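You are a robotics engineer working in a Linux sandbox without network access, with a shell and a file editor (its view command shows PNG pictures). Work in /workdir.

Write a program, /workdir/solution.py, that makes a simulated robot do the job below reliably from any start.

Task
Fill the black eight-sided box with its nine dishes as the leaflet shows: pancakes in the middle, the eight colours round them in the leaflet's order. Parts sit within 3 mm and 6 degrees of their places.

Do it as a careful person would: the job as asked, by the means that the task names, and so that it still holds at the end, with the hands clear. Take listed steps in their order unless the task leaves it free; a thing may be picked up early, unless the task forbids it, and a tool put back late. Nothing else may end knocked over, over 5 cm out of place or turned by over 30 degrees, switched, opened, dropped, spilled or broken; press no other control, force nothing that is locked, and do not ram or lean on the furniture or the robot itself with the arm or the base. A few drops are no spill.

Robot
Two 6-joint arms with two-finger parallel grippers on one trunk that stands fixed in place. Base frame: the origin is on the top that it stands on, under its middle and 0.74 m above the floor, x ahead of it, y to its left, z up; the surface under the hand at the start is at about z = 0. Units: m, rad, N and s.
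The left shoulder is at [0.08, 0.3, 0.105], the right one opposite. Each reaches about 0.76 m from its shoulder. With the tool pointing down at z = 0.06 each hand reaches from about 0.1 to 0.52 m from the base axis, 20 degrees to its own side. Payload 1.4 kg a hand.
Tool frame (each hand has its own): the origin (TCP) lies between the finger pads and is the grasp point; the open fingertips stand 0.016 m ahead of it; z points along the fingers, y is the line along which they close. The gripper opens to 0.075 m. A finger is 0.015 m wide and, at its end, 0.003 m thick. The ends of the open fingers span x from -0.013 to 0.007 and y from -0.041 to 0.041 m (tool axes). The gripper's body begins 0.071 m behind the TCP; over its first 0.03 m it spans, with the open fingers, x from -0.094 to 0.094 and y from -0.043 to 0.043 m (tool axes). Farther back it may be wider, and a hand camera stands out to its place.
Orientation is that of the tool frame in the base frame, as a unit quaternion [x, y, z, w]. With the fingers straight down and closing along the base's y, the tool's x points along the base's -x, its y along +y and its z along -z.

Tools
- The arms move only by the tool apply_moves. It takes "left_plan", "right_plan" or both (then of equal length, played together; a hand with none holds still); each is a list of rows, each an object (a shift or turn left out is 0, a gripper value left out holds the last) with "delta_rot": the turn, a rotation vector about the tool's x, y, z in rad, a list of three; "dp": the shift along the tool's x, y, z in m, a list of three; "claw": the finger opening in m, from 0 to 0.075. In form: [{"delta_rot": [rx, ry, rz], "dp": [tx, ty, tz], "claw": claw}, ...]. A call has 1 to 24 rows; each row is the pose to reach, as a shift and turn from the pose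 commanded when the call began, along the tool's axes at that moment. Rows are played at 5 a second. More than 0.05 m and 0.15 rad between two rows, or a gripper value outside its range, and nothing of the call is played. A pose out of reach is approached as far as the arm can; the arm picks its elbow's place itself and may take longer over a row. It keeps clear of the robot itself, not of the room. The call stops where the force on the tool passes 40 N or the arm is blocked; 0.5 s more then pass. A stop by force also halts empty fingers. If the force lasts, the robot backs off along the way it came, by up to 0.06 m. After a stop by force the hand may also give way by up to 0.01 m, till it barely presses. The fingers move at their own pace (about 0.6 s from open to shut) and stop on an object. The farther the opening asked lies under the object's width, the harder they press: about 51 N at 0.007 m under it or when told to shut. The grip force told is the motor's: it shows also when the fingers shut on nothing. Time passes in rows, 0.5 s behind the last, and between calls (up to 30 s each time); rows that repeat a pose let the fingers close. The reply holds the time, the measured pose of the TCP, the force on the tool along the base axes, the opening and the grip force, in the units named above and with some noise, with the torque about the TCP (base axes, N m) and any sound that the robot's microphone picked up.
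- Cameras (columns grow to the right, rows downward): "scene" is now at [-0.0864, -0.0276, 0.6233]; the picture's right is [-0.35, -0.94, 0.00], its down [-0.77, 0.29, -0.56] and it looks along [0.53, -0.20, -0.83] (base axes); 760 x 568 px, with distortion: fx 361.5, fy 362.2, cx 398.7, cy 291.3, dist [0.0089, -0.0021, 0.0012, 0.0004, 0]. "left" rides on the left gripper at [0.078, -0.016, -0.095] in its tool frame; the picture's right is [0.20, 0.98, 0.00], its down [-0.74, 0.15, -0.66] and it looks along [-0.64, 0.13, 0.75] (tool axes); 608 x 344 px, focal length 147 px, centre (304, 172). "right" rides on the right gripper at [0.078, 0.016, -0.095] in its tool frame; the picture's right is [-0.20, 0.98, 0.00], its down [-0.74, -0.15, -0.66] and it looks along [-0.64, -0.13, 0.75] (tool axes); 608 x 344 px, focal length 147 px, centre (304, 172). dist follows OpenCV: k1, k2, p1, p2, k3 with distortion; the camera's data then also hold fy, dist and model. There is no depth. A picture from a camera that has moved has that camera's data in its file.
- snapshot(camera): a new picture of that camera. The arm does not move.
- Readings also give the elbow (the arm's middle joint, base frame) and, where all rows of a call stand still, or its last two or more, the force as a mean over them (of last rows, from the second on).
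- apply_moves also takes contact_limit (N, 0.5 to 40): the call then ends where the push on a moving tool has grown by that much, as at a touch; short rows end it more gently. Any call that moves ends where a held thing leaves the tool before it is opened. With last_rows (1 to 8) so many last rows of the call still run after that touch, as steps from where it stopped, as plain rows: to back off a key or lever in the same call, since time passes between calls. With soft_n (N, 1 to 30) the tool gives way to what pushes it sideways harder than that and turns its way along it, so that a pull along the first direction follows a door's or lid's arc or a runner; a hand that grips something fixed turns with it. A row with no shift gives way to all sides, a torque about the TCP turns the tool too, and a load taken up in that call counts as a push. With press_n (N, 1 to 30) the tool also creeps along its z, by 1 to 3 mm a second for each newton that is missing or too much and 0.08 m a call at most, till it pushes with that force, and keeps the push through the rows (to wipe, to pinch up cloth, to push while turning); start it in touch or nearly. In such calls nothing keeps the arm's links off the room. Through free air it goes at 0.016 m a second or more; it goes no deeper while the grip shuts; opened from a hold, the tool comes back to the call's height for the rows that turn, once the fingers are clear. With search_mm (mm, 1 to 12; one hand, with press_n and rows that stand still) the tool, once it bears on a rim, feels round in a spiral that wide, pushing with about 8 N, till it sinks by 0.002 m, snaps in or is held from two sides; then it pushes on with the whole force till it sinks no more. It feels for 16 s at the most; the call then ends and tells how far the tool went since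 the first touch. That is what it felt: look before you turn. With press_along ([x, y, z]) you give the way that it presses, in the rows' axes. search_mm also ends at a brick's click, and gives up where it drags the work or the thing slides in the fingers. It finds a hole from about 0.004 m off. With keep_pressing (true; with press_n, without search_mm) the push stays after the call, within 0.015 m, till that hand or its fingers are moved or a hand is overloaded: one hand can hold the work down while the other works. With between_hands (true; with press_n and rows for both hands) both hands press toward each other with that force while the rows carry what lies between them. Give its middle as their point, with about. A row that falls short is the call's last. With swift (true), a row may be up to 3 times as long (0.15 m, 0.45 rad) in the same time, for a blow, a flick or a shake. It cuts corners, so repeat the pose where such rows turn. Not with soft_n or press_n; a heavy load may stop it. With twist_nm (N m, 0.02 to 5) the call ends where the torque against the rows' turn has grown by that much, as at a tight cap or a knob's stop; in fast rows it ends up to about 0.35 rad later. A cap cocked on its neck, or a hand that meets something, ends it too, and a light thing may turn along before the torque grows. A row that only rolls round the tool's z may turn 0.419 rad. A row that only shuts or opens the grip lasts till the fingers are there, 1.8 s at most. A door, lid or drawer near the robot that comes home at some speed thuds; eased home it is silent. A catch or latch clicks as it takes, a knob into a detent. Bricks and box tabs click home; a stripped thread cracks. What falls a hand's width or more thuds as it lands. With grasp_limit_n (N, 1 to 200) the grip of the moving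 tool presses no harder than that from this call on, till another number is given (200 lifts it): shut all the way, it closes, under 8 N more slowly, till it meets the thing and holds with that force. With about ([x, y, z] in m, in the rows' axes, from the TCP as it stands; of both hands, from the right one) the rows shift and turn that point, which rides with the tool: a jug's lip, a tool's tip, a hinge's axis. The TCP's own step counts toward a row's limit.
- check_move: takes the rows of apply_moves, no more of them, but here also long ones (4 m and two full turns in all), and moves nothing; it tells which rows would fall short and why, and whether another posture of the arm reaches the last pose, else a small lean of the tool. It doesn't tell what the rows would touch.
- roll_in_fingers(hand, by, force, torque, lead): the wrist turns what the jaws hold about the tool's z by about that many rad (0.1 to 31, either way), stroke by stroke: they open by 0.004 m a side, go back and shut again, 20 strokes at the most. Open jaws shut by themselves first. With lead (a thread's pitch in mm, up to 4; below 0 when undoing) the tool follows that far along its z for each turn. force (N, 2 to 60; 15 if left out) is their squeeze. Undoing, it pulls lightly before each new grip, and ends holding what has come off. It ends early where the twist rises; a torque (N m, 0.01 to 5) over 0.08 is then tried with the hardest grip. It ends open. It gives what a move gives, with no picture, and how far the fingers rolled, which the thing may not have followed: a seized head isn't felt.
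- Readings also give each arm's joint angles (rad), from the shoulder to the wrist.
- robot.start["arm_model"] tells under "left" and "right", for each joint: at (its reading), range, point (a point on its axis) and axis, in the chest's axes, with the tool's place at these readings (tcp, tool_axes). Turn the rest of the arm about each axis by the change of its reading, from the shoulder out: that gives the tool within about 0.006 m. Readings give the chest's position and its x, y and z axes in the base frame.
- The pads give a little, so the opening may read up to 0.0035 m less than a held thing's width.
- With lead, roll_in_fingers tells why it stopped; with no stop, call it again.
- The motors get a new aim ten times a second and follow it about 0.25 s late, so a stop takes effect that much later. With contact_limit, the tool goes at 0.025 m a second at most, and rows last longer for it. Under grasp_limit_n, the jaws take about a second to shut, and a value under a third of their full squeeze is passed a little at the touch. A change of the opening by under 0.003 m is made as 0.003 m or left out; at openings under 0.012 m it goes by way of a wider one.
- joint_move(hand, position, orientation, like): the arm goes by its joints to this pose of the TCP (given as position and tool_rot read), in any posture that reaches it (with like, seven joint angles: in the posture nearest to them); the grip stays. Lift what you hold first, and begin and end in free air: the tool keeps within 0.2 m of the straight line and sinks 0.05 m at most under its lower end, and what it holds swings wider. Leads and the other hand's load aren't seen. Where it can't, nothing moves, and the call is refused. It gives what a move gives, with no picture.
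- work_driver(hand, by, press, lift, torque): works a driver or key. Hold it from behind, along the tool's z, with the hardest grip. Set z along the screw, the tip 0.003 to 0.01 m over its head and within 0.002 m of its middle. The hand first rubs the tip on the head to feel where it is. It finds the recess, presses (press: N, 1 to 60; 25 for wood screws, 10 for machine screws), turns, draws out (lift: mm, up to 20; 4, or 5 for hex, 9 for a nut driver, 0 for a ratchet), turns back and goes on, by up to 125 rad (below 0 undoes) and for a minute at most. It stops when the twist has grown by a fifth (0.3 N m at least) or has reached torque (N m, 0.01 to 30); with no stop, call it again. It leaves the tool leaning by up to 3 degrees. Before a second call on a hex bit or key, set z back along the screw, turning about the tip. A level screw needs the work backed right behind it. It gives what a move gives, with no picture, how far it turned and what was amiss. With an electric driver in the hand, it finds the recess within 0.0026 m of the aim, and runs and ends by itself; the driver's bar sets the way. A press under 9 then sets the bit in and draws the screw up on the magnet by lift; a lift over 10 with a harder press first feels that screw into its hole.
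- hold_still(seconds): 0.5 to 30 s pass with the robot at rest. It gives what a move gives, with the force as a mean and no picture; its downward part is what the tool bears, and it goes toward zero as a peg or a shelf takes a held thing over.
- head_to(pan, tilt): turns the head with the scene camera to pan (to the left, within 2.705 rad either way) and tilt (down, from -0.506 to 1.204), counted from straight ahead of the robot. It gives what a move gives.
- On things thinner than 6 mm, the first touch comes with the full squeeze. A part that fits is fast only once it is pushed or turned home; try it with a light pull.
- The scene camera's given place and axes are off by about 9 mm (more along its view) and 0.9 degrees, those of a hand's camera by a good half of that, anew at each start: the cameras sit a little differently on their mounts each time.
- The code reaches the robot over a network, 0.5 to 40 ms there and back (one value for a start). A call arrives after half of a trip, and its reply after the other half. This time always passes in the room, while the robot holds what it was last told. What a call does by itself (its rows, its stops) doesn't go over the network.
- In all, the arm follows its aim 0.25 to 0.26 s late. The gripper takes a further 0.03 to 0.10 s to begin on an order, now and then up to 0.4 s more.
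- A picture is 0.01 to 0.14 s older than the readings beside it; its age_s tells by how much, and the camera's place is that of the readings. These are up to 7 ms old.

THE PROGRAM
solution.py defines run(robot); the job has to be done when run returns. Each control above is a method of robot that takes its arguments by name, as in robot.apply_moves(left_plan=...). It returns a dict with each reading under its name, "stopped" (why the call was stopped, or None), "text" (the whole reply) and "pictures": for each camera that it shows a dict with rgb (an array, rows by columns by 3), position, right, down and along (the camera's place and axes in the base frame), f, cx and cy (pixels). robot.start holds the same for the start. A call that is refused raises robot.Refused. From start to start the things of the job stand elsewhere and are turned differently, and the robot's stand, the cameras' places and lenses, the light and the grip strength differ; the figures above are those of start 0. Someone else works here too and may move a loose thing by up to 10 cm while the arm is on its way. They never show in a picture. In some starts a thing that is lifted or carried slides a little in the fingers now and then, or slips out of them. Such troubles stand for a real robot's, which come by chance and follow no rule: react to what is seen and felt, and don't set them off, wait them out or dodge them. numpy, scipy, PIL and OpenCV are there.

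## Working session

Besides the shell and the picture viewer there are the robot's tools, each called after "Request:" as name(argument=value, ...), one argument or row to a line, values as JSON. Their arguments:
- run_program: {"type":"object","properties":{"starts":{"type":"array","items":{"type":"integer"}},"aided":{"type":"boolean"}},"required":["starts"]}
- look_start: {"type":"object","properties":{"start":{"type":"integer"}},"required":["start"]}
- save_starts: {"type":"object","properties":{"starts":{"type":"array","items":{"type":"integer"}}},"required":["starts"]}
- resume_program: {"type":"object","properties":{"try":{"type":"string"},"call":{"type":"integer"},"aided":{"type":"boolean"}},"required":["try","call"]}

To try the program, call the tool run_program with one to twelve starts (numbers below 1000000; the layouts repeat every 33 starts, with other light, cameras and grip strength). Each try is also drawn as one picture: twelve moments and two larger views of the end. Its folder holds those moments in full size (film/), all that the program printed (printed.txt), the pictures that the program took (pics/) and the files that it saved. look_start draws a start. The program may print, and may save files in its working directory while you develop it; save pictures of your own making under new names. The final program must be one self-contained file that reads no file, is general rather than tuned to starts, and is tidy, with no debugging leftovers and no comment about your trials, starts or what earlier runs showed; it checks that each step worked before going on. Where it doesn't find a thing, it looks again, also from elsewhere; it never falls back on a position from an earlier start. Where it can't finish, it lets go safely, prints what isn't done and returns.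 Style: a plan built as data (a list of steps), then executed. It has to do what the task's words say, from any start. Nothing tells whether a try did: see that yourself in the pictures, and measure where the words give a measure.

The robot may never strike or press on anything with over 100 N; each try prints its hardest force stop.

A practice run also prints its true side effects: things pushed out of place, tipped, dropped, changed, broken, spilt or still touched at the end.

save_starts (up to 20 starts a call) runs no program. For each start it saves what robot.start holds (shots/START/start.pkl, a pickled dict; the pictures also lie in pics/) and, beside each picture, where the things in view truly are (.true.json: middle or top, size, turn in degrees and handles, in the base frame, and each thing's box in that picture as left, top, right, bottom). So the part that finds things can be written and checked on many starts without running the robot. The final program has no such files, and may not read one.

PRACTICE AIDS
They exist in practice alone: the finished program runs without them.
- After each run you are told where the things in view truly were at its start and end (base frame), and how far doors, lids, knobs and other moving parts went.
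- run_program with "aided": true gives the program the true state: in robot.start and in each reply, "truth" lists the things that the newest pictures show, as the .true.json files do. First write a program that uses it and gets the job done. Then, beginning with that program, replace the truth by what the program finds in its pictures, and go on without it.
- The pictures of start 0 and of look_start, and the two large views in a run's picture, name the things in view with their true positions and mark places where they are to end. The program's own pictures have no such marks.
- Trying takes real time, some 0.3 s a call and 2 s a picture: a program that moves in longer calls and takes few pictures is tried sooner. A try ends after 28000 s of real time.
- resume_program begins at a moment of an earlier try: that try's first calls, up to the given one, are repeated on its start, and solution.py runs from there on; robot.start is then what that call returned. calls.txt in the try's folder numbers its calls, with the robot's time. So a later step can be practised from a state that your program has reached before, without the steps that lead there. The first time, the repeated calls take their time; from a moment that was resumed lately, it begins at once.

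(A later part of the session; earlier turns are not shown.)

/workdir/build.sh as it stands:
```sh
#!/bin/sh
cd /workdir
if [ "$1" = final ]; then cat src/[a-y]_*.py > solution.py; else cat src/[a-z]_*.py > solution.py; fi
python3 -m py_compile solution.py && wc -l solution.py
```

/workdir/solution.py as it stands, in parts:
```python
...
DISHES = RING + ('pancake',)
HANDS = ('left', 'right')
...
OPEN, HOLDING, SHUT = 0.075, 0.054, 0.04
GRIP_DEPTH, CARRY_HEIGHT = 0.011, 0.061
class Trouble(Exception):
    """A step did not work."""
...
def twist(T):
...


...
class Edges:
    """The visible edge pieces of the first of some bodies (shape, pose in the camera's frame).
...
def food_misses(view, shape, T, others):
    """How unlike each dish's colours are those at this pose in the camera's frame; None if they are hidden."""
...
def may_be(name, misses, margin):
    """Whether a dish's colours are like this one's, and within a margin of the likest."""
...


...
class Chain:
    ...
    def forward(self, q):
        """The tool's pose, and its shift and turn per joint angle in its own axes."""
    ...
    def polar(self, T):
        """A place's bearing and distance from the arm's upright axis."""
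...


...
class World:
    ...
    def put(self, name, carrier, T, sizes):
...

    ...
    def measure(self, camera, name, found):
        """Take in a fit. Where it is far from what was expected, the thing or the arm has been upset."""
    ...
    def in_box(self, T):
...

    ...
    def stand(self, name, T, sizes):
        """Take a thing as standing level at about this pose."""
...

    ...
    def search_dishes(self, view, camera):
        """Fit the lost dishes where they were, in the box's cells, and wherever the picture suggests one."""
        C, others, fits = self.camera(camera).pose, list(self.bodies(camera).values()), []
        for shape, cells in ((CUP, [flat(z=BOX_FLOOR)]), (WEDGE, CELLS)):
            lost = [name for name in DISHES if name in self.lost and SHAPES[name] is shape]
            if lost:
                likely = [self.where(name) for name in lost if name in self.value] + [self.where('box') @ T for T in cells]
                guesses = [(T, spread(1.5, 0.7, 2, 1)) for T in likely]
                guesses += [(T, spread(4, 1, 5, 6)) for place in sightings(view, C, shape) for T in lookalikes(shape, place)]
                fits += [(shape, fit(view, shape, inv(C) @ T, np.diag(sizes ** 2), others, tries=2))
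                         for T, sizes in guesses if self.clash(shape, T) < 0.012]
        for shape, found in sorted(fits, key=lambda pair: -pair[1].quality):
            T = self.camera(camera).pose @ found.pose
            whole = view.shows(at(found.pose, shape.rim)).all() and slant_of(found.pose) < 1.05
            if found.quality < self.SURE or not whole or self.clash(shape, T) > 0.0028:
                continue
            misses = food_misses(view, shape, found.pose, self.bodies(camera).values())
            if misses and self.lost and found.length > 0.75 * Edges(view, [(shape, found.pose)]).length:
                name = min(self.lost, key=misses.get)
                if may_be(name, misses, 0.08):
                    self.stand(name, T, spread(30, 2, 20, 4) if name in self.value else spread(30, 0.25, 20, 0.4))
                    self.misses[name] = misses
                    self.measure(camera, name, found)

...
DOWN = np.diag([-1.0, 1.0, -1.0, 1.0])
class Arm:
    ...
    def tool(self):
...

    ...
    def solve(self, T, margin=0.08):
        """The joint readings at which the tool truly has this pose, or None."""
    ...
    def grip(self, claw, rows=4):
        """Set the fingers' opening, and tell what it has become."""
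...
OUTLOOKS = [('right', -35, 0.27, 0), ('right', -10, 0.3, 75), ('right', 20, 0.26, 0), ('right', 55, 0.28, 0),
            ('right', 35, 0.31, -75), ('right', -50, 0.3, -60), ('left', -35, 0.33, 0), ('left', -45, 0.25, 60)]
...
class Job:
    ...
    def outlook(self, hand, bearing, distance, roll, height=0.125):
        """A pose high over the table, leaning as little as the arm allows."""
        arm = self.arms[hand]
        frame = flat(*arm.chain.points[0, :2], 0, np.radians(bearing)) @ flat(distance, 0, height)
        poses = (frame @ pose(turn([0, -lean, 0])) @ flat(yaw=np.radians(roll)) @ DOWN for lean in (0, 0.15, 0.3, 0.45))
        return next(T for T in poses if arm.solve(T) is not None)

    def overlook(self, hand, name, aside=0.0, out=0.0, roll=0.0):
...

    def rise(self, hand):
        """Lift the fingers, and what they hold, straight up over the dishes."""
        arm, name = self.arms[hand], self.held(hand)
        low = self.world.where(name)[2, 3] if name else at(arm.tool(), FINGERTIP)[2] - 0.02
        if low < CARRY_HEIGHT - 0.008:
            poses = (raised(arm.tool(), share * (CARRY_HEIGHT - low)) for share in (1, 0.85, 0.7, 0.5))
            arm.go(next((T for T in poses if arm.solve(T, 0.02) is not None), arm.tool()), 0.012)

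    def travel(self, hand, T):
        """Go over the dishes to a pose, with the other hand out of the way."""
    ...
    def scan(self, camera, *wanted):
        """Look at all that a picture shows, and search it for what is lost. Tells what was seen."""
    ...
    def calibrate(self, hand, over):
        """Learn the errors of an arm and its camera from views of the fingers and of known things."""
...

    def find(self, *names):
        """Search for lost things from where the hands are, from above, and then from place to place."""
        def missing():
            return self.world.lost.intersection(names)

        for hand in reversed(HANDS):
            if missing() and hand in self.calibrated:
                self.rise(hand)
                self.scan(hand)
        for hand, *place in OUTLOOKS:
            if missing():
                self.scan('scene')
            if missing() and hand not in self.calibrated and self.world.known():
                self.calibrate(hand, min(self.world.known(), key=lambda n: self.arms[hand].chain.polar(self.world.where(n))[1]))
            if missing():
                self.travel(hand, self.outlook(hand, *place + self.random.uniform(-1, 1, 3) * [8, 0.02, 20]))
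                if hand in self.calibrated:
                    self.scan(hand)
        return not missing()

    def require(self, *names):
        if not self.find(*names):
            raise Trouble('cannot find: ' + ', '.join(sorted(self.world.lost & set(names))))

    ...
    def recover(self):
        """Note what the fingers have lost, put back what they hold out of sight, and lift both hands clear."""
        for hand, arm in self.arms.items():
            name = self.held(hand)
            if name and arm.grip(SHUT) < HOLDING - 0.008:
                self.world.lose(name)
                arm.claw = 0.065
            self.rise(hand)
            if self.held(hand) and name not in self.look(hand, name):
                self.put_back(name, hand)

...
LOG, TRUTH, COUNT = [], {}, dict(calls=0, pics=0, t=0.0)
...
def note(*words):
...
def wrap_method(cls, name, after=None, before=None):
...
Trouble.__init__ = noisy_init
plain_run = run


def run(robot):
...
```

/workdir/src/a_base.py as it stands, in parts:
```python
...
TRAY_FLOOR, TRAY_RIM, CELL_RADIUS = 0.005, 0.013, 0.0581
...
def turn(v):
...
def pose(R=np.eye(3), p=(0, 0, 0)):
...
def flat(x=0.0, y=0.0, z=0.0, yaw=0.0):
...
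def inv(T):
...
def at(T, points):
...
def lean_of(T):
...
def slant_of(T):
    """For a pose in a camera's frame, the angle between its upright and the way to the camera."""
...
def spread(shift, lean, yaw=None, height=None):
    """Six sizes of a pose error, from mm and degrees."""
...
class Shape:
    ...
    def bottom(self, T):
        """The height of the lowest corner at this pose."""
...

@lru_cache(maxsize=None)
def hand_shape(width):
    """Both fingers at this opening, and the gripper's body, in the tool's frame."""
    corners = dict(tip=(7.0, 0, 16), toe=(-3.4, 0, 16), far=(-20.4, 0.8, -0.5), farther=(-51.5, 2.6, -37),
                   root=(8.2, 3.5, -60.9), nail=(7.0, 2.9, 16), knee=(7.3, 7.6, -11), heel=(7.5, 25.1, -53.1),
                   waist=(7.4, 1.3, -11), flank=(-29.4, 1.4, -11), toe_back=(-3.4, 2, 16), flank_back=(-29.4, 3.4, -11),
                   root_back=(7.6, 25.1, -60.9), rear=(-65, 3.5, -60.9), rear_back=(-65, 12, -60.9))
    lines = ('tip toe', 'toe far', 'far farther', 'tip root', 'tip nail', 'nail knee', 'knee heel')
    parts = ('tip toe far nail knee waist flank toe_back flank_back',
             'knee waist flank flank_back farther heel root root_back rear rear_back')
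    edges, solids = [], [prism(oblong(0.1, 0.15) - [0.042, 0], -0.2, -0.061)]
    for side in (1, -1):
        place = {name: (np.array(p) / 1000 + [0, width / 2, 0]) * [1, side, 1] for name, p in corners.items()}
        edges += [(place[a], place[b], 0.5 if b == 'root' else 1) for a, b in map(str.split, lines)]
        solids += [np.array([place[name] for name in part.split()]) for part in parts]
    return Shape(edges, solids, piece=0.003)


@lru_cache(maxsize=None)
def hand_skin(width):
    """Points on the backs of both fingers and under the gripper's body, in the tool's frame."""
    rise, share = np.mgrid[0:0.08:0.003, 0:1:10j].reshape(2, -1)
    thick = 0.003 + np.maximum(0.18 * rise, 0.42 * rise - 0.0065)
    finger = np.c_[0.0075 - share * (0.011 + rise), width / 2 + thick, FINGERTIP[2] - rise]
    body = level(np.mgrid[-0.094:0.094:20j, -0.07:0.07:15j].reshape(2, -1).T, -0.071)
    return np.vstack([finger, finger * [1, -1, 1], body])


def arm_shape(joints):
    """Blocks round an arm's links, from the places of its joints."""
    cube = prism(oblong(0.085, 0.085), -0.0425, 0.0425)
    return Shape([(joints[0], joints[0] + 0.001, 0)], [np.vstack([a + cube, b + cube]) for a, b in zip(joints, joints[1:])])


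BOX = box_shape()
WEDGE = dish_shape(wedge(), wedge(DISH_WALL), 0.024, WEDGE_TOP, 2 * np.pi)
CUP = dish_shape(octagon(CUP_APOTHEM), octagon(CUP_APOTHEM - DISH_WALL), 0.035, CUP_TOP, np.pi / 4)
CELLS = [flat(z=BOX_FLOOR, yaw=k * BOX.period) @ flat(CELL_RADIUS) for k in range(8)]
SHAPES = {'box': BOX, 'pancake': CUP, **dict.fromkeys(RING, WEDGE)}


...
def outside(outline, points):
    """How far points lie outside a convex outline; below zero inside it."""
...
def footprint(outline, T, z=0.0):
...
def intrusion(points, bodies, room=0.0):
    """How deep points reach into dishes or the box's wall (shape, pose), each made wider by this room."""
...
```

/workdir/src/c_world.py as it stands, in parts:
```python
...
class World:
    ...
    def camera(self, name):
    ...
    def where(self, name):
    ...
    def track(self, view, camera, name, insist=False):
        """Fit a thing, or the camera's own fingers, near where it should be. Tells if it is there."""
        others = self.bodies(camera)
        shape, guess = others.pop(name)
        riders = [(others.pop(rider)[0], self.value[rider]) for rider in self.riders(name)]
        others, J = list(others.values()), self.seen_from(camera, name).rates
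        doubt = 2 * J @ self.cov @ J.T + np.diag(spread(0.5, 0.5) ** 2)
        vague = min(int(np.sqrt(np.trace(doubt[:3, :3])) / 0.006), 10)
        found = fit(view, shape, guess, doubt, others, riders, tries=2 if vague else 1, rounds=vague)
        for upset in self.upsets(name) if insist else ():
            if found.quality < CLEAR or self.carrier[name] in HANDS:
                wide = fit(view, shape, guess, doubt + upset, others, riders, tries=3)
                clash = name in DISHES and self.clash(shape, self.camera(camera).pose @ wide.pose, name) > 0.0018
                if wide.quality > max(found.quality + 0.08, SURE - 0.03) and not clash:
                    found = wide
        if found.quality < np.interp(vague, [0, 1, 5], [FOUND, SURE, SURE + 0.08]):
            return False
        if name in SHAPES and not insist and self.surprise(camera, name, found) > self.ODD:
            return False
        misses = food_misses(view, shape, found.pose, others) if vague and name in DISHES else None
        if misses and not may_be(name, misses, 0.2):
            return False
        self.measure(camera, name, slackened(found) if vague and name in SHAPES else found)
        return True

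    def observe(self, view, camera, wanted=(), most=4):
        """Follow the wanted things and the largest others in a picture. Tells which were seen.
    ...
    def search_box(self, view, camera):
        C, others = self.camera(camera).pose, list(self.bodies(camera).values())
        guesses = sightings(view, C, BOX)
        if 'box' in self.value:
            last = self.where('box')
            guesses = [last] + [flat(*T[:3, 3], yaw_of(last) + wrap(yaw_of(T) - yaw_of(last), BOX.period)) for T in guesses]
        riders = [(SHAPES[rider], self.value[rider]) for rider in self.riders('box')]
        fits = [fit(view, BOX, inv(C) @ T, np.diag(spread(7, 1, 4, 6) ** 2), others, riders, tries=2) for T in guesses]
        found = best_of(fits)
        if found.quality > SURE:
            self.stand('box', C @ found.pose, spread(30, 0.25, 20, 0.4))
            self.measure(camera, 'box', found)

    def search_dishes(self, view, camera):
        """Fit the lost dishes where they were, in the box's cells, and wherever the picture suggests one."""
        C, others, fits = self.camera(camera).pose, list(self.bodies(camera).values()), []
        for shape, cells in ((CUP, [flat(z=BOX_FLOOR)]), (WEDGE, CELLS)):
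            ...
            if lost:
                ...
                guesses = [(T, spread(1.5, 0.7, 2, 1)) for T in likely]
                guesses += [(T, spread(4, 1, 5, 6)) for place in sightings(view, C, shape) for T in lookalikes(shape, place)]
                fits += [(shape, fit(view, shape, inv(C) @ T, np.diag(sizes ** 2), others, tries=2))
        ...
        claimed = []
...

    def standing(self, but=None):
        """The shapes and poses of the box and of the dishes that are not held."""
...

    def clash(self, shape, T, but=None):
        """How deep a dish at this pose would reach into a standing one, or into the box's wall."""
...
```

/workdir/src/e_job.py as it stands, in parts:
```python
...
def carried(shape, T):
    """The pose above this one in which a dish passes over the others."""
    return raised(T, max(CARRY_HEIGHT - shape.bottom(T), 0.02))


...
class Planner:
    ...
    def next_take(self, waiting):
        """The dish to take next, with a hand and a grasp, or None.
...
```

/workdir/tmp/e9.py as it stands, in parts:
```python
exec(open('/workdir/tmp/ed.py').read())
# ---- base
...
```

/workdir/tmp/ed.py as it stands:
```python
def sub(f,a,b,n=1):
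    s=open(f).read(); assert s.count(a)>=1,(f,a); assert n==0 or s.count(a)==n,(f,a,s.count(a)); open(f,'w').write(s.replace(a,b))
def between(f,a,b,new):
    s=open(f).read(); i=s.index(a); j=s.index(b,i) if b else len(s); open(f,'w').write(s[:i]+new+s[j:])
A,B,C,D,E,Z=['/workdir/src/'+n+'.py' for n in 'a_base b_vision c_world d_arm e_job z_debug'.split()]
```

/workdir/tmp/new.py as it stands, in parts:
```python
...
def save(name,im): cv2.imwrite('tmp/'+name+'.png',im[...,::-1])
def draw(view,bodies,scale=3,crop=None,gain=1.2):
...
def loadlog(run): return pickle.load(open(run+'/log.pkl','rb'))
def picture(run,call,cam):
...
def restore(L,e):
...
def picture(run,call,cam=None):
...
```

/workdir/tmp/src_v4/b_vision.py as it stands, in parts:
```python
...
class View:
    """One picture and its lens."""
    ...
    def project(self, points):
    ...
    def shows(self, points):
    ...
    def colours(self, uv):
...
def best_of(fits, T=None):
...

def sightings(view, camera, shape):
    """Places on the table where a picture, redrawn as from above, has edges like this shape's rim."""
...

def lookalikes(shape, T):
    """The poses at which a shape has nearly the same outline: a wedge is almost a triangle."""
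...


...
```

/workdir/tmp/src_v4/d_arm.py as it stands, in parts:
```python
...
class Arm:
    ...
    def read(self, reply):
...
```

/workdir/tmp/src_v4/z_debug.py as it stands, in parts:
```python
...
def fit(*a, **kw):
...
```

```bash
cd /workdir && export OMP_NUM_THREADS=1 && cat > tmp/e10.py <<'EOF'
exec(open('/workdir/tmp/ed.py').read())
between(B,"def sightings(view","def lookalikes",'''@lru_cache(maxsize=None)
def stencils(shape, cell):
    """Pairs of filters that answer to a dish's rim, or to the box's dark outline, by their turn."""
    size = int(shape.radius / cell) + 4
    grid, pairs = cell * np.moveaxis(np.mgrid[-size:size + 1, -size:size + 1], 0, -1), {}
    for yaw in np.arange(0, shape.period, 0.05 if shape is BOX else 0.13):
        distance = outside(footprint(shape.outline, flat(yaw=yaw)), grid) / cell
        nx, ny = np.gradient(distance)
        band = np.exp(-((distance + (0 if shape is BOX else 0.8)) / 1.5) ** 2)
        pairs[yaw] = [band * part / band.sum() for part in ((nx, ny) if shape is BOX else (nx * nx - ny * ny, 2 * nx * ny))]
    return pairs


def sightings(view, camera, shape, ground, span, most):
    """Scores and poses at which a picture has edges like those of a shape that stands on a plane.

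    The plane is given by a pose, and the picture is redrawn as from above it, so far to each side.
    """
    cell, height = (0.004, shape.top / 2) if shape is BOX else (0.002, shape.top)
    x, y = np.mgrid[-span[0]:span[0]:cell, -span[1]:span[1]:cell]
    points = at(inv(camera) @ ground, np.dstack([x, y, np.full_like(x, height)]))
    shown = view.shows(points) & (np.linalg.norm(points, axis=-1) < 0.0032 * view.focal[0])
    if not shown.any():
        return []
    light = np.log(view.colours(view.project(points)) + 12)
    if shape is BOX:
        green = light[..., 1]
        features = [shown * g for g in np.gradient(5 * np.clip(green - np.percentile(green[shown], 65), -0.9, -0.3))]
    else:
        gx, gy = np.gradient(light, axis=(0, 1))
        moments = np.dstack([m.sum(-1) * shown for m in (gx * gx - gy * gy, 2 * gx * gy, gx * gx + gy * gy)])
        straight, diagonal, power = cv2.split(cv2.GaussianBlur(moments, (0, 0), 0.6))
        features = [straight / (power + 0.005), diagonal / (power + 0.005)]
    best, yaws, found = np.zeros(x.shape), np.zeros(x.shape), []
    for yaw, pair in stencils(shape, cell).items():
        score = sum(cv2.filter2D(feature, -1, stencil) for feature, stencil in zip(features, pair))
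        yaws[score > best] = yaw
        best = np.maximum(best, score)
    while len(found) < most and best.max() > 0.12:
        i = np.unravel_index(best.argmax(), best.shape)
        found.append((best[i], ground @ flat(x[i], y[i], 0, yaws[i])))
        best[np.hypot(x - x[i], y - y[i]) < 0.3 * shape.radius] = 0
    return found


def table_sightings(view, camera, shape):
    ground = flat(0.32, -0.19, 0.0 if shape is BOX else TRAY_FLOOR)
    return [T for _, T in sightings(view, camera, shape, ground, (0.3, 0.59), 16 if shape is WEDGE else 3)]


def tilted_sightings(view, camera, shape, place):
    """Scores and poses of a dish whose rim may lie any way round, near this place."""
    ray, found = (place - camera[:3, 3]) / np.linalg.norm(place - camera[:3, 3]), []
    for lean, ways in ((0, 1), (22, 6), (44, 10), (66, 12), (88, 12)):
        for bearing in np.linspace(0, 2 * np.pi, ways, endpoint=False):
            R = turn([0, 0, bearing]) @ turn([0, np.radians(lean), 0])
            for farther in (-0.04, -0.02, 0.0, 0.025, 0.05) if R[:, 2] @ ray < -0.4 else ():
                ground = pose(R, place + farther * ray) @ flat(z=-shape.top)
                found += sightings(view, camera, shape, ground, (0.1, 0.1), 3)
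    return sorted(found, key=lambda pair: -pair[0])


''')
sub(C,"guesses = sightings(view, C, BOX)","guesses = table_sightings(view, C, BOX)")
sub(C,"for place in sightings(view, C, shape)","for place in table_sightings(view, C, shape)")
EOF
python3 tmp/e10.py; cat > tmp/t52.py <<'EOF'
exec(open('/workdir/tmp/new.py').read())
run='runs/009_start5';L=loadlog(run);n='cucumber';shape=SHAPES[n];ims=[]
for e in [e for e in L if e[0]=='state' and e[1]>309 and e[2]!='scene'][:8]:
    w=restore(L,e);v=View(picture(run,e[1]));cam=e[2];w.observe(v,cam,(),9);C=w.camera(cam).pose
    place=np.r_[w.where(n)[:2,3],0.04]
    if not v.shows(at(inv(C),place)): print(e[1],'out');continue
    t0=time.time();S=tilted_sightings(v,C,shape,place);t1=time.time()
    bodies=w.standing();S=[(s,T) for s,T in S if -0.012<shape.bottom(T)<0.055 and intrusion(at(T,shape.skin),bodies)<0.012]
    others=list(w.bodies(cam).values())
    F=[(k,fit(v,shape,inv(C)@G,np.diag(spread(5,9,6,8)**2),others,tries=2)) for k,(s,T) in enumerate(S[:30]) for G in lookalikes(shape,T)]
    F.sort(key=lambda p:-p[1].quality)
    print(e[1],place*1e3,len(S),'%.1fs %.1fs'%(t1-t0,time.time()-t1))
    for k,f in F[:4]: T=C@f.pose;print('    ',k,'s %.2f q %.2f'%(S[k][0],f.quality),at(T,shape.middle)*1e3,'lean %.0f slant %.0f clash %.1f len %.0f'%(np.degrees(lean_of(T)),np.degrees(slant_of(f.pose)),w.clash(shape,T)*1e3,f.length))
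    im=draw(v,[(shape,F[0][1].pose)],3,gain=1.0);u=v.project(at(inv(C),place))*3;x,y=np.clip(u-200,0,[1824-400,1032-400]).astype(int);ims.append(im[y:y+400,x:x+400])
while len(ims)%4: ims.append(ims[0]*0)
save('a',np.vstack([np.hstack(ims[k:k+4]) for k in range(0,len(ims),4)]))
EOF
python3 tmp/t52.py
```

```text
312 [ 231.53 -101.53   40.  ] 74 10.0s 6.3s
     10 s 0.71 q 0.77 [ 296.54 -158.29   36.81] lean 19 slant 12 clash 5.1 len 506
     3 s 0.75 q 0.76 [ 296.57 -158.41   36.76] lean 18 slant 11 clash 5.1 len 506
     23 s 0.60 q 0.75 [ 294.83 -159.61   38.62] lean 11 slant 16 clash 6.5 len 504
     11 s 0.71 q 0.74 [ 293.49 -158.69   40.52] lean 8 slant 31 clash 11.3 len 455
316 out
319 [ 230.8  -101.66   40.  ] 29 7.8s 5.5s
     1 s 0.66 q 0.67 [ 263.64 -141.27   33.43] lean 1 slant 55 clash 10.1 len 178
     27 s 0.40 q 0.67 [ 231.14 -104.12   51.9 ] lean 52 slant 85 clash 9.4 len 161
     25 s 0.42 q 0.65 [222.46 -79.97  41.93] lean 53 slant 86 clash 3.6 len 87
     17 s 0.50 q 0.64 [216.69 -61.09  33.61] lean 53 slant 86 clash 1.7 len 46
322 [ 230.87 -101.65   40.  ] 72 10.2s 6.5s
     0 s 0.78 q 0.86 [ 260.62 -132.31   29.55] lean 4 slant 17 clash 12.3 len 392
     3 s 0.75 q 0.84 [ 258.9  -128.73   24.08] lean 13 slant 19 clash 17.8 len 259
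     2 s 0.75 q 0.80 [ 299.99 -153.57   26.74] lean 0 slant 21 clash 15.2 len 297
     7 s 0.73 q 0.79 [ 258.85 -130.27   35.19] lean 6 slant 15 clash 6.7 len 412
325 [ 230.83 -101.68   40.  ] 101 10.1s 6.9s
     3 s 0.74 q 0.85 [ 300.8  -153.59   25.77] lean 0 slant 37 clash 16.1 len 269
     19 s 0.61 q 0.82 [ 194.62 -180.37   29.86] lean 11 slant 10 clash 12.3 len 313
     16 s 0.63 q 0.77 [ 196.76 -184.59   30.86] lean 31 slant 10 clash 11.2 len 242
     6 s 0.72 q 0.75 [ 258.1  -132.73   30.19] lean 7 slant 32 clash 11.7 len 292
328 [ 230.83 -101.69   40.  ] 82 10.3s 6.8s
     3 s 0.77 q 0.91 [ 299.48 -153.01   27.42] lean 1 slant 22 clash 14.5 len 319
     1 s 0.78 q 0.82 [ 260.16 -130.56   27.21] lean 7 slant 18 clash 14.7 len 236
     7 s 0.71 q 0.82 [ 300.93 -153.74   29.42] lean 19 slant 14 clash 12.5 len 229
     8 s 0.71 q 0.73 [ 299.15 -150.78   37.38] lean 0 slant 22 clash 4.5 len 333
331 out
334 [ 230.83 -101.67   40.  ] 82 8.5s 6.1s
     1 s 0.62 q 0.80 [205.99 -74.53  27.93] lean 63 slant 32 clash 0.0 len 477
     14 s 0.50 q 0.79 [205.94 -74.51  28.07] lean 63 slant 32 clash 0.0 len 478
     8 s 0.52 q 0.74 [206.39 -73.5   27.93] lean 61 slant 32 clash 0.0 len 477
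     10 s 0.52 q 0.71 [204.77 -81.38  20.4 ] lean 64 slant 33 clash 0.9 len 466
```

View /workdir/tmp/a.png

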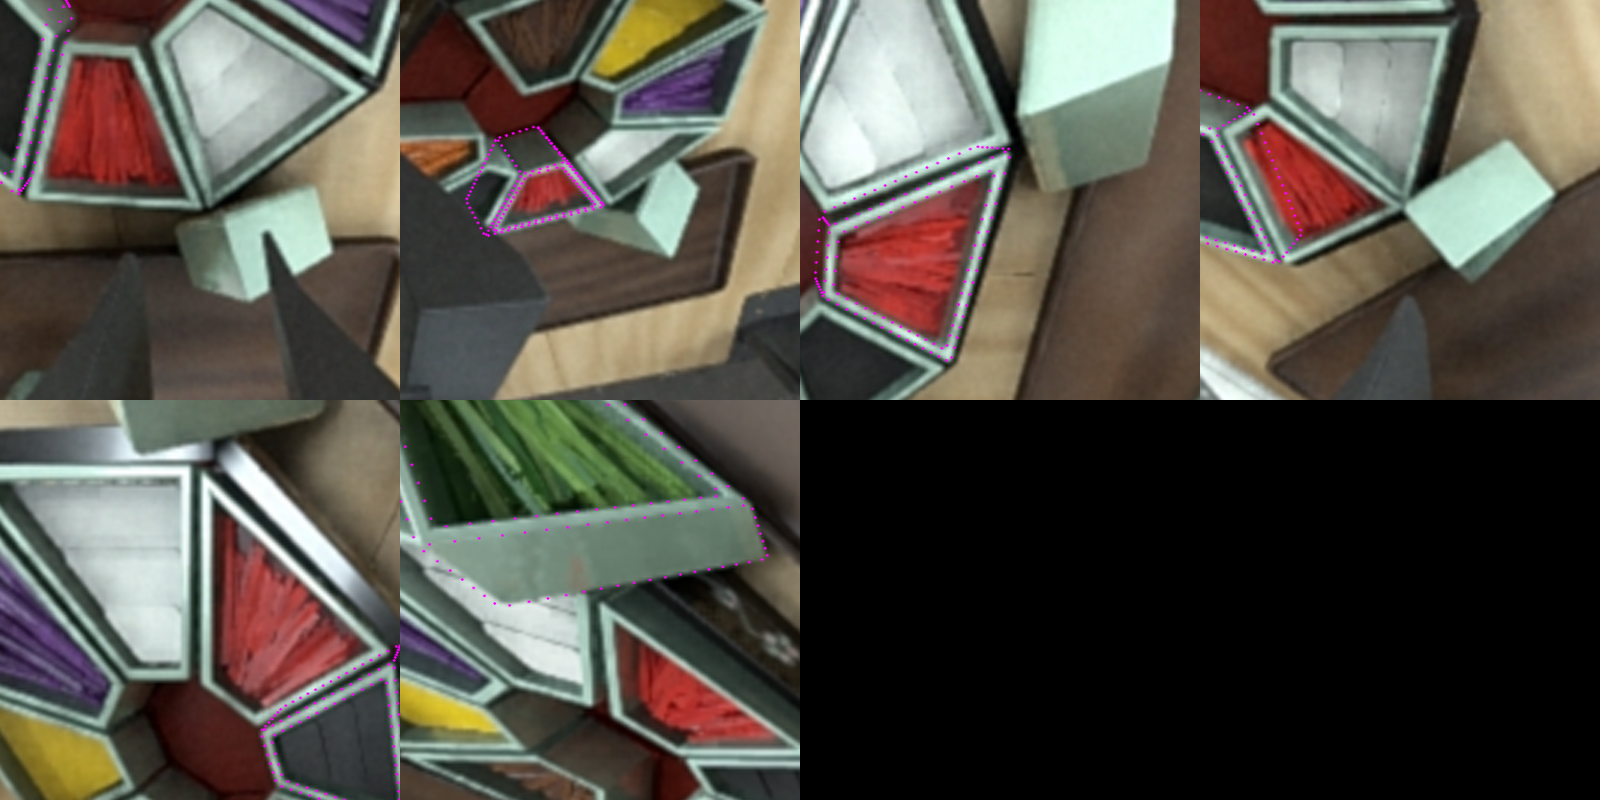

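```bash
cd /workdir && export OMP_NUM_THREADS=1 && cat > tmp/e11.py <<'EOF'
exec(open('/workdir/tmp/ed.py').read())
sub(B,"def sightings(view, camera, shape, ground, span, most):","def sightings(view, camera, shape, ground, span, most, blind=None):")
sub(B,'''and the picture is redrawn as from above it, so far to each side.
''','''and the picture is redrawn as from above it, so far to each side.
    Blind pixels do not count.
''')
sub(B,'''    if not shown.any():
''','''    if blind is not None:
        shown &= cv2.remap(blind, view.project(points).astype(np.float32), None, cv2.INTER_NEAREST) == 0
    if not shown.any():
''')
between(B,"def tilted_sightings","def lookalikes",'''def tilted_sightings(view, camera, shape, place, bodies):
    """Poses near a place for a dish that may lie any way round and is none of these bodies, the likeliest first."""
    blind = np.zeros(view.rgb.shape[:2], np.uint8)
    for other, T in bodies:
        ends = at(T, other.ends[other.gain == 1])
        cv2.polylines(blind, view.project(ends[view.shows(ends).all(1)]).round().astype(np.int32), False, 1, 4)
    ray, found = (place - camera[:3, 3]) / np.linalg.norm(place - camera[:3, 3]), []
    for lean, ways in ((0, 1), (22, 6), (44, 10), (66, 12), (88, 12)):
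        for bearing in np.linspace(0, 2 * np.pi, ways, endpoint=False):
            R = turn([0, 0, bearing]) @ turn([0, np.radians(lean), 0])
            for farther in (-0.045, -0.022, 0.0, 0.025, 0.055) if R[:, 2] @ ray < -0.5 else ():
                ground = pose(R, place + farther * ray) @ flat(z=-shape.top)
                found += sightings(view, camera, shape, ground, (0.09, 0.09), 2, blind)
    return [T for _, T in sorted(found, key=lambda pair: -pair[0])]


''')
between(C,"            whole = view.shows(at(found.pose, shape.rim))","    def standing",'''            misses = self.identify(view, camera, shape, found)
            if misses and self.lost:
                name = min(self.lost, key=misses.get)
                if may_be(name, misses, 0.08):
                    self.stand(name, T, spread(30, 2, 20, 4) if name in self.value else spread(30, 0.25, 20, 0.4))
                    self.misses[name] = misses
                    self.measure(camera, name, found)

    def search_fallen(self, view, camera, name):
        """Look round the last place of a lost dish, which may lean, lie on its side or rest on others."""
        def possible(T, depth):
            return -depth < shape.bottom(T) < 0.055 and intrusion(at(T, shape.skin), standing) < depth

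        def best(guesses, **effort):
            fits = (fit(view, shape, T, np.diag(spread(5, 9, 6, 8) ** 2), others, **effort) for T in guesses)
            return best_of(found for found in fits if possible(C @ found.pose, 0.004))

        shape, C, standing = SHAPES[name], self.camera(camera).pose, self.standing()
        others, place = list(self.bodies(camera).values()), np.r_[self.where(name)[:2, 3], 0.045]
        places = [inv(C) @ T for T in tilted_sightings(view, C, shape, place, others) if possible(T, 0.015)]
        found = best((T for place in places[:20] for T in lookalikes(shape, place)), tries=2)
        if found.quality > FOUND:
            found = best_of([found, best(lookalikes(shape, found.pose), tries=3, rounds=2)])
        misses = found.quality > SURE + 0.08 and self.identify(view, camera, shape, found)
        if misses and may_be(name, misses, 0.2):
            self.put(name, 'table', C @ found.pose, spread(30, 20))
            self.misses[name] = misses
            self.measure(camera, name, found)

    def identify(self, view, camera, shape, found):
        """How unlike each dish a fit looks; None unless it is seen whole and from its open side."""
        whole = view.shows(at(found.pose, shape.rim)).all() and found.length > 0.75 * Edges(view, [(shape, found.pose)]).length
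        if whole and slant_of(found.pose) < 1.0:
            return food_misses(view, shape, found.pose, self.bodies(camera).values())
        return None

''')
sub(C,"others, riders, tries=3)","others, riders, tries=3, rounds=1)")
sub(E,"shape.bottom(T), 0.02))","shape.bottom(T), 0.04))")
sub(E,'''        return next(T for T in poses if arm.solve(T) is not None)
''','''        return next((T for T in poses if arm.solve(T) is not None), None)

    def viewpoints(self, name, count=7):
        """Hands and poses that give a good view of a thing's last place: from above, and then from all sides."""
        place, options = flat(*self.world.where(name)[:2, 3], 0.04), []
        for hand, aside, distance, roll in itertools.product(
                HANDS, range(-36, 37, 12), (0.21, 0.26, 0.31, 0.36), range(-105, 106, 35)):
            T = self.outlook(hand, np.degrees(self.arms[hand].chain.polar(place)[0]) + aside, distance, roll)
            if T is not None:
                camera = inv(place) @ T @ self.world.mount[hand]
                x, y, z = inv(camera)[:3, 3]
                if abs(x) < z and -0.75 * z < y < -0.25 * z and np.hypot(*camera[:2, 3]) < 0.15:
                    options.append((hand, T, camera[:2, 3] + self.random.normal(0, 0.005, 2)))
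        cameras = np.array([camera for _, _, camera in options]).reshape(-1, 2)
        merit = 1 - np.linalg.norm(cameras, axis=1)
        for _ in range(min(count, len(options))):
            hand, T, camera = options[merit.argmax()]
            merit = np.minimum(merit, np.linalg.norm(cameras - camera, axis=1))
            yield hand, T
''')
between(E,"    def find(self, *names):","    def require",'''    def peer(self, hand, T):
        """Search from a pose. A hand that has not been calibrated only gets out of the head camera's way."""
        known = self.world.known()
        if hand not in self.calibrated and known:
            self.calibrate(hand, min(known, key=lambda name: self.arms[hand].chain.polar(self.world.where(name))[1]))
        self.travel(hand, T)
        if hand in self.calibrated:
            self.scan(hand)

    def find(self, *names):
        """Search for lost things from where the hands are, round where they were, and then from place to place."""
        def missing():
            return self.world.lost.intersection(names)

        for hand in reversed(HANDS):
            if missing() and hand in self.calibrated:
                self.rise(hand)
                self.scan(hand)
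        for name in DISHES:
            for hand, T in self.viewpoints(name) if name in missing() and name in self.world.value else ():
                self.peer(hand, T)
                if name in missing():
                    self.world.search_fallen(self.view, hand, name)
                if name not in missing():
                    break
        for hand, *place in OUTLOOKS:
            if missing():
                self.scan('scene')
            if missing():
                self.peer(hand, self.outlook(hand, *place + self.random.uniform(-1, 1, 3) * [8, 0.02, 20]))
        return not missing()

''')
sub(E,'''    def rise(self, hand):
''','''    def rise(self, hand, height=CARRY_HEIGHT):
''')
sub(E,"if low < CARRY_HEIGHT - 0.008:","if low < height - 0.008:")
sub(E,"share * (CARRY_HEIGHT - low)","share * (height - low)")
sub(E,'''                arm.claw = 0.065
''','''                self.rise(hand, CARRY_HEIGHT + 0.025)
                arm.grip(OPEN)
''')
sub(Z,"plain_run = run\n",'''plain_run = run
wrap_method(World, 'search_fallen', after=lambda w, m, out, view, camera, name: note('FALLEN', camera, name, 'not found' if name in w.lost else (at(w.where(name), SHAPES[name].middle) * 1e3, round(np.degrees(lean_of(w.where(name))))), 'true', {k: v for k, v in TRUTH.get(name, {}).items() if k in ('centre', 'tilt')}))
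''')
open('/workdir/src/zz_drop.txt','w').write('''

# practice only: lets dishes go on their way, to try the recovery
DROP = dict(carries=0, drops=0)
plain_lower = Job.lower
def lower(job, name, hand, target, stages):
    rng = DROP.setdefault('rng', np.random.default_rng(int(abs(job.robot.start['right_force'][1]) * 1e3 + abs(job.robot.start['right_position'][0]) * 1e5 + job.robot.start['pictures']['scene']['f'] * 100)))
    DROP.setdefault('first', rng.integers(0, 8))
    arm, world = job.arms[hand], job.world
    if world.in_box(target(0)) and lean_of(world.where(name)) < 0.2:
        DROP['carries'] += 1
        if DROP['carries'] > DROP['first'] and DROP.get('last') != name and DROP['drops'] < 3:
            DROP['last'] = name
            DROP['drops'] += 1
            plain_play, share = arm.play, rng.uniform(0.25, 1.0)
            def play(aims):
                del arm.play
                k = int(share * (len(aims) - 2))
                part = np.array(aims[:k + 2][-24:])
                if k + 2 > 24:
                    plain_play(aims[:k + 2 - 24])
                back = inv(arm.chain.forward(arm.aim)[0])
                rows = [twist(back @ arm.chain.forward(aim)[0]) for aim in part]
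                rows = [{'dp': row[:3].tolist(), 'delta_rot': row[3:].tolist(), 'claw': arm.claw if i < len(rows) - 3 else 0.068} for i, row in enumerate(rows)]
                arm.read(job.robot.apply_moves(**{hand + '_plan': rows + rows[-1:] * 3}))
                arm.aim = part[-1]
                arm.claw = 0.068
                note('DROPPED', name, 'share %.2f' % share, arm.tool()[:3, 3] * 1e3)
                raise Trouble('dropped on purpose')
            job.rise(hand)
            arm.play = play
    return plain_lower(job, name, hand, target, stages)
Job.lower = lower
''')
open('/workdir/build.sh','w').write('''#!/bin/sh
cd /workdir
if [ "$1" = final ]; then cat src/[a-y]_*.py > solution.py; else cat src/[a-z]_*.py > solution.py; fi
if [ "$1" = drop ]; then cat src/zz_drop.txt >> solution.py; fi
python3 -m py_compile solution.py && wc -l solution.py
''')
EOF
python3 tmp/e11.py; cat > tmp/t52.py <<'EOF'
exec(open('/workdir/tmp/new.py').read())
run='runs/009_start5';L=loadlog(run);n='cucumber';shape=SHAPES[n]
class R: start=L[0][1]
for k,e in enumerate([e for e in L if e[0]=='state' and e[1]>309 and e[2]!='scene'][:8]):
    w=restore(L,e);v=View(picture(run,e[1]));cam=e[2];w.observe(v,cam,(),9);t0=time.time()
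    w.search_fallen(v,cam,n);print(e[1],n in w.lost,at(w.where(n),shape.middle)*1e3,np.degrees(lean_of(w.where(n))),time.time()-t0)
    if n not in w.lost:
        j=Job(R);j.world=j.planner.world=w
        for a in j.arms.values(): a.world=w
        t0=time.time();t=j.planner.next_take([n]);print(t and (t[1],np.degrees(lean_of(t[2]@DOWN)),np.degrees(lean_of(w.where(n)@t[2]@DOWN))),time.time()-t0,'x axis',w.where(n)[:3,0],'y',w.where(n)[:3,1])
        for h,T in j.viewpoints(n): print(h,((T@w.mount[h])[:3,3]-w.where(n)[:3,3])*1e3)
EOF
python3 tmp/t52.py
```

```text
312 True [ 231.59 -101.55   28.04] 0.1836181667284621 13.690716028213501
316 True [ 230.31 -101.99   28.05] 0.18196755295911485 0.07496285438537598
319 True [ 230.85 -101.68   28.06] 0.17951800091655976 10.001073122024536
322 True [ 230.93 -101.66   28.07] 0.17701142565681263 12.645195484161377
325 True [ 230.88 -101.7    28.07] 0.1727851570259278 11.451037645339966
328 True [ 230.88 -101.71   28.07] 0.17402142498613482 13.506205558776855
331 True [ 230.89 -101.7    28.08] 0.17533332052998502 0.0812368392944336
334 True [ 230.89 -101.69   28.09] 0.17664254587922432 11.622075080871582
```

```bash
cd /workdir && cat build.sh && wc -l src/* && ls tmp | head -100 && ls runs | tail -20
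```

```text
#!/bin/sh
cd /workdir
if [ "$1" = final ]; then cat src/[a-y]_*.py > solution.py; else cat src/[a-z]_*.py > solution.py; fi
if [ "$1" = drop ]; then cat src/zz_drop.txt >> solution.py; fi
python3 -m py_compile solution.py && wc -l solution.py
  294 src/a_base.py
  340 src/b_vision.py
  375 src/c_world.py
  144 src/d_arm.py
  507 src/e_job.py
  101 src/z_debug.py
   33 src/zz_drop.txt
 1794 total
R.pkl
a.png
b.png
ba.pkl
boxfit.pkl
col1.pkl
col2.pkl
cols.pkl
e1.py
e10.py
e11.py
e2.py
e3.py
e4.py
e5.py
e6.py
e7.py
e8.py
e9.py
ed.py
fp.npy
held.py
held1.pkl
leaf.py
lib.py
low.py
meas.py
mkbench.py
mkcol.py
moved.py
moves.py
new.py
o.txt
o0
o0.txt
o1
o1.txt
plan_after.txt
plan_before.txt
q0.npy
q1.npy
replay.py
s0.pkl
s1.pkl
show.py
slips.py
src_v1
src_v2
src_v3
src_v4
t1.py
t10.py
t11.py
t12.py
t13.py
t14.py
t15.py
t16.py
t17.py
t18.py
t19.py
t2.py
t20.py
t21.py
t22.py
t23.py
t24.py
t25.py
t26.py
t27.py
t28.py
t3.py
t30.py
t31.py
t32.py
t33.py
t34.py
t4.py
t40.py
t41.py
t42.py
t43.py
t44.py
t45.py
t46.py
t47.py
t48.py
t5.py
t50.py
t51.py
t52.py
t6.py
t7.py
t8.py
t9.py
v0.pkl
v1.pkl
verdict.py
zoom.py
008_start3
008_start8
009_start10
009_start11
009_start12
009_start14
009_start15
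009_start16
009_start4
009_start5
009_start7
009_start9
010_start50
010_start51
010_start52
010_start53
010_start55
010_start56
010_start57
010_start58
```

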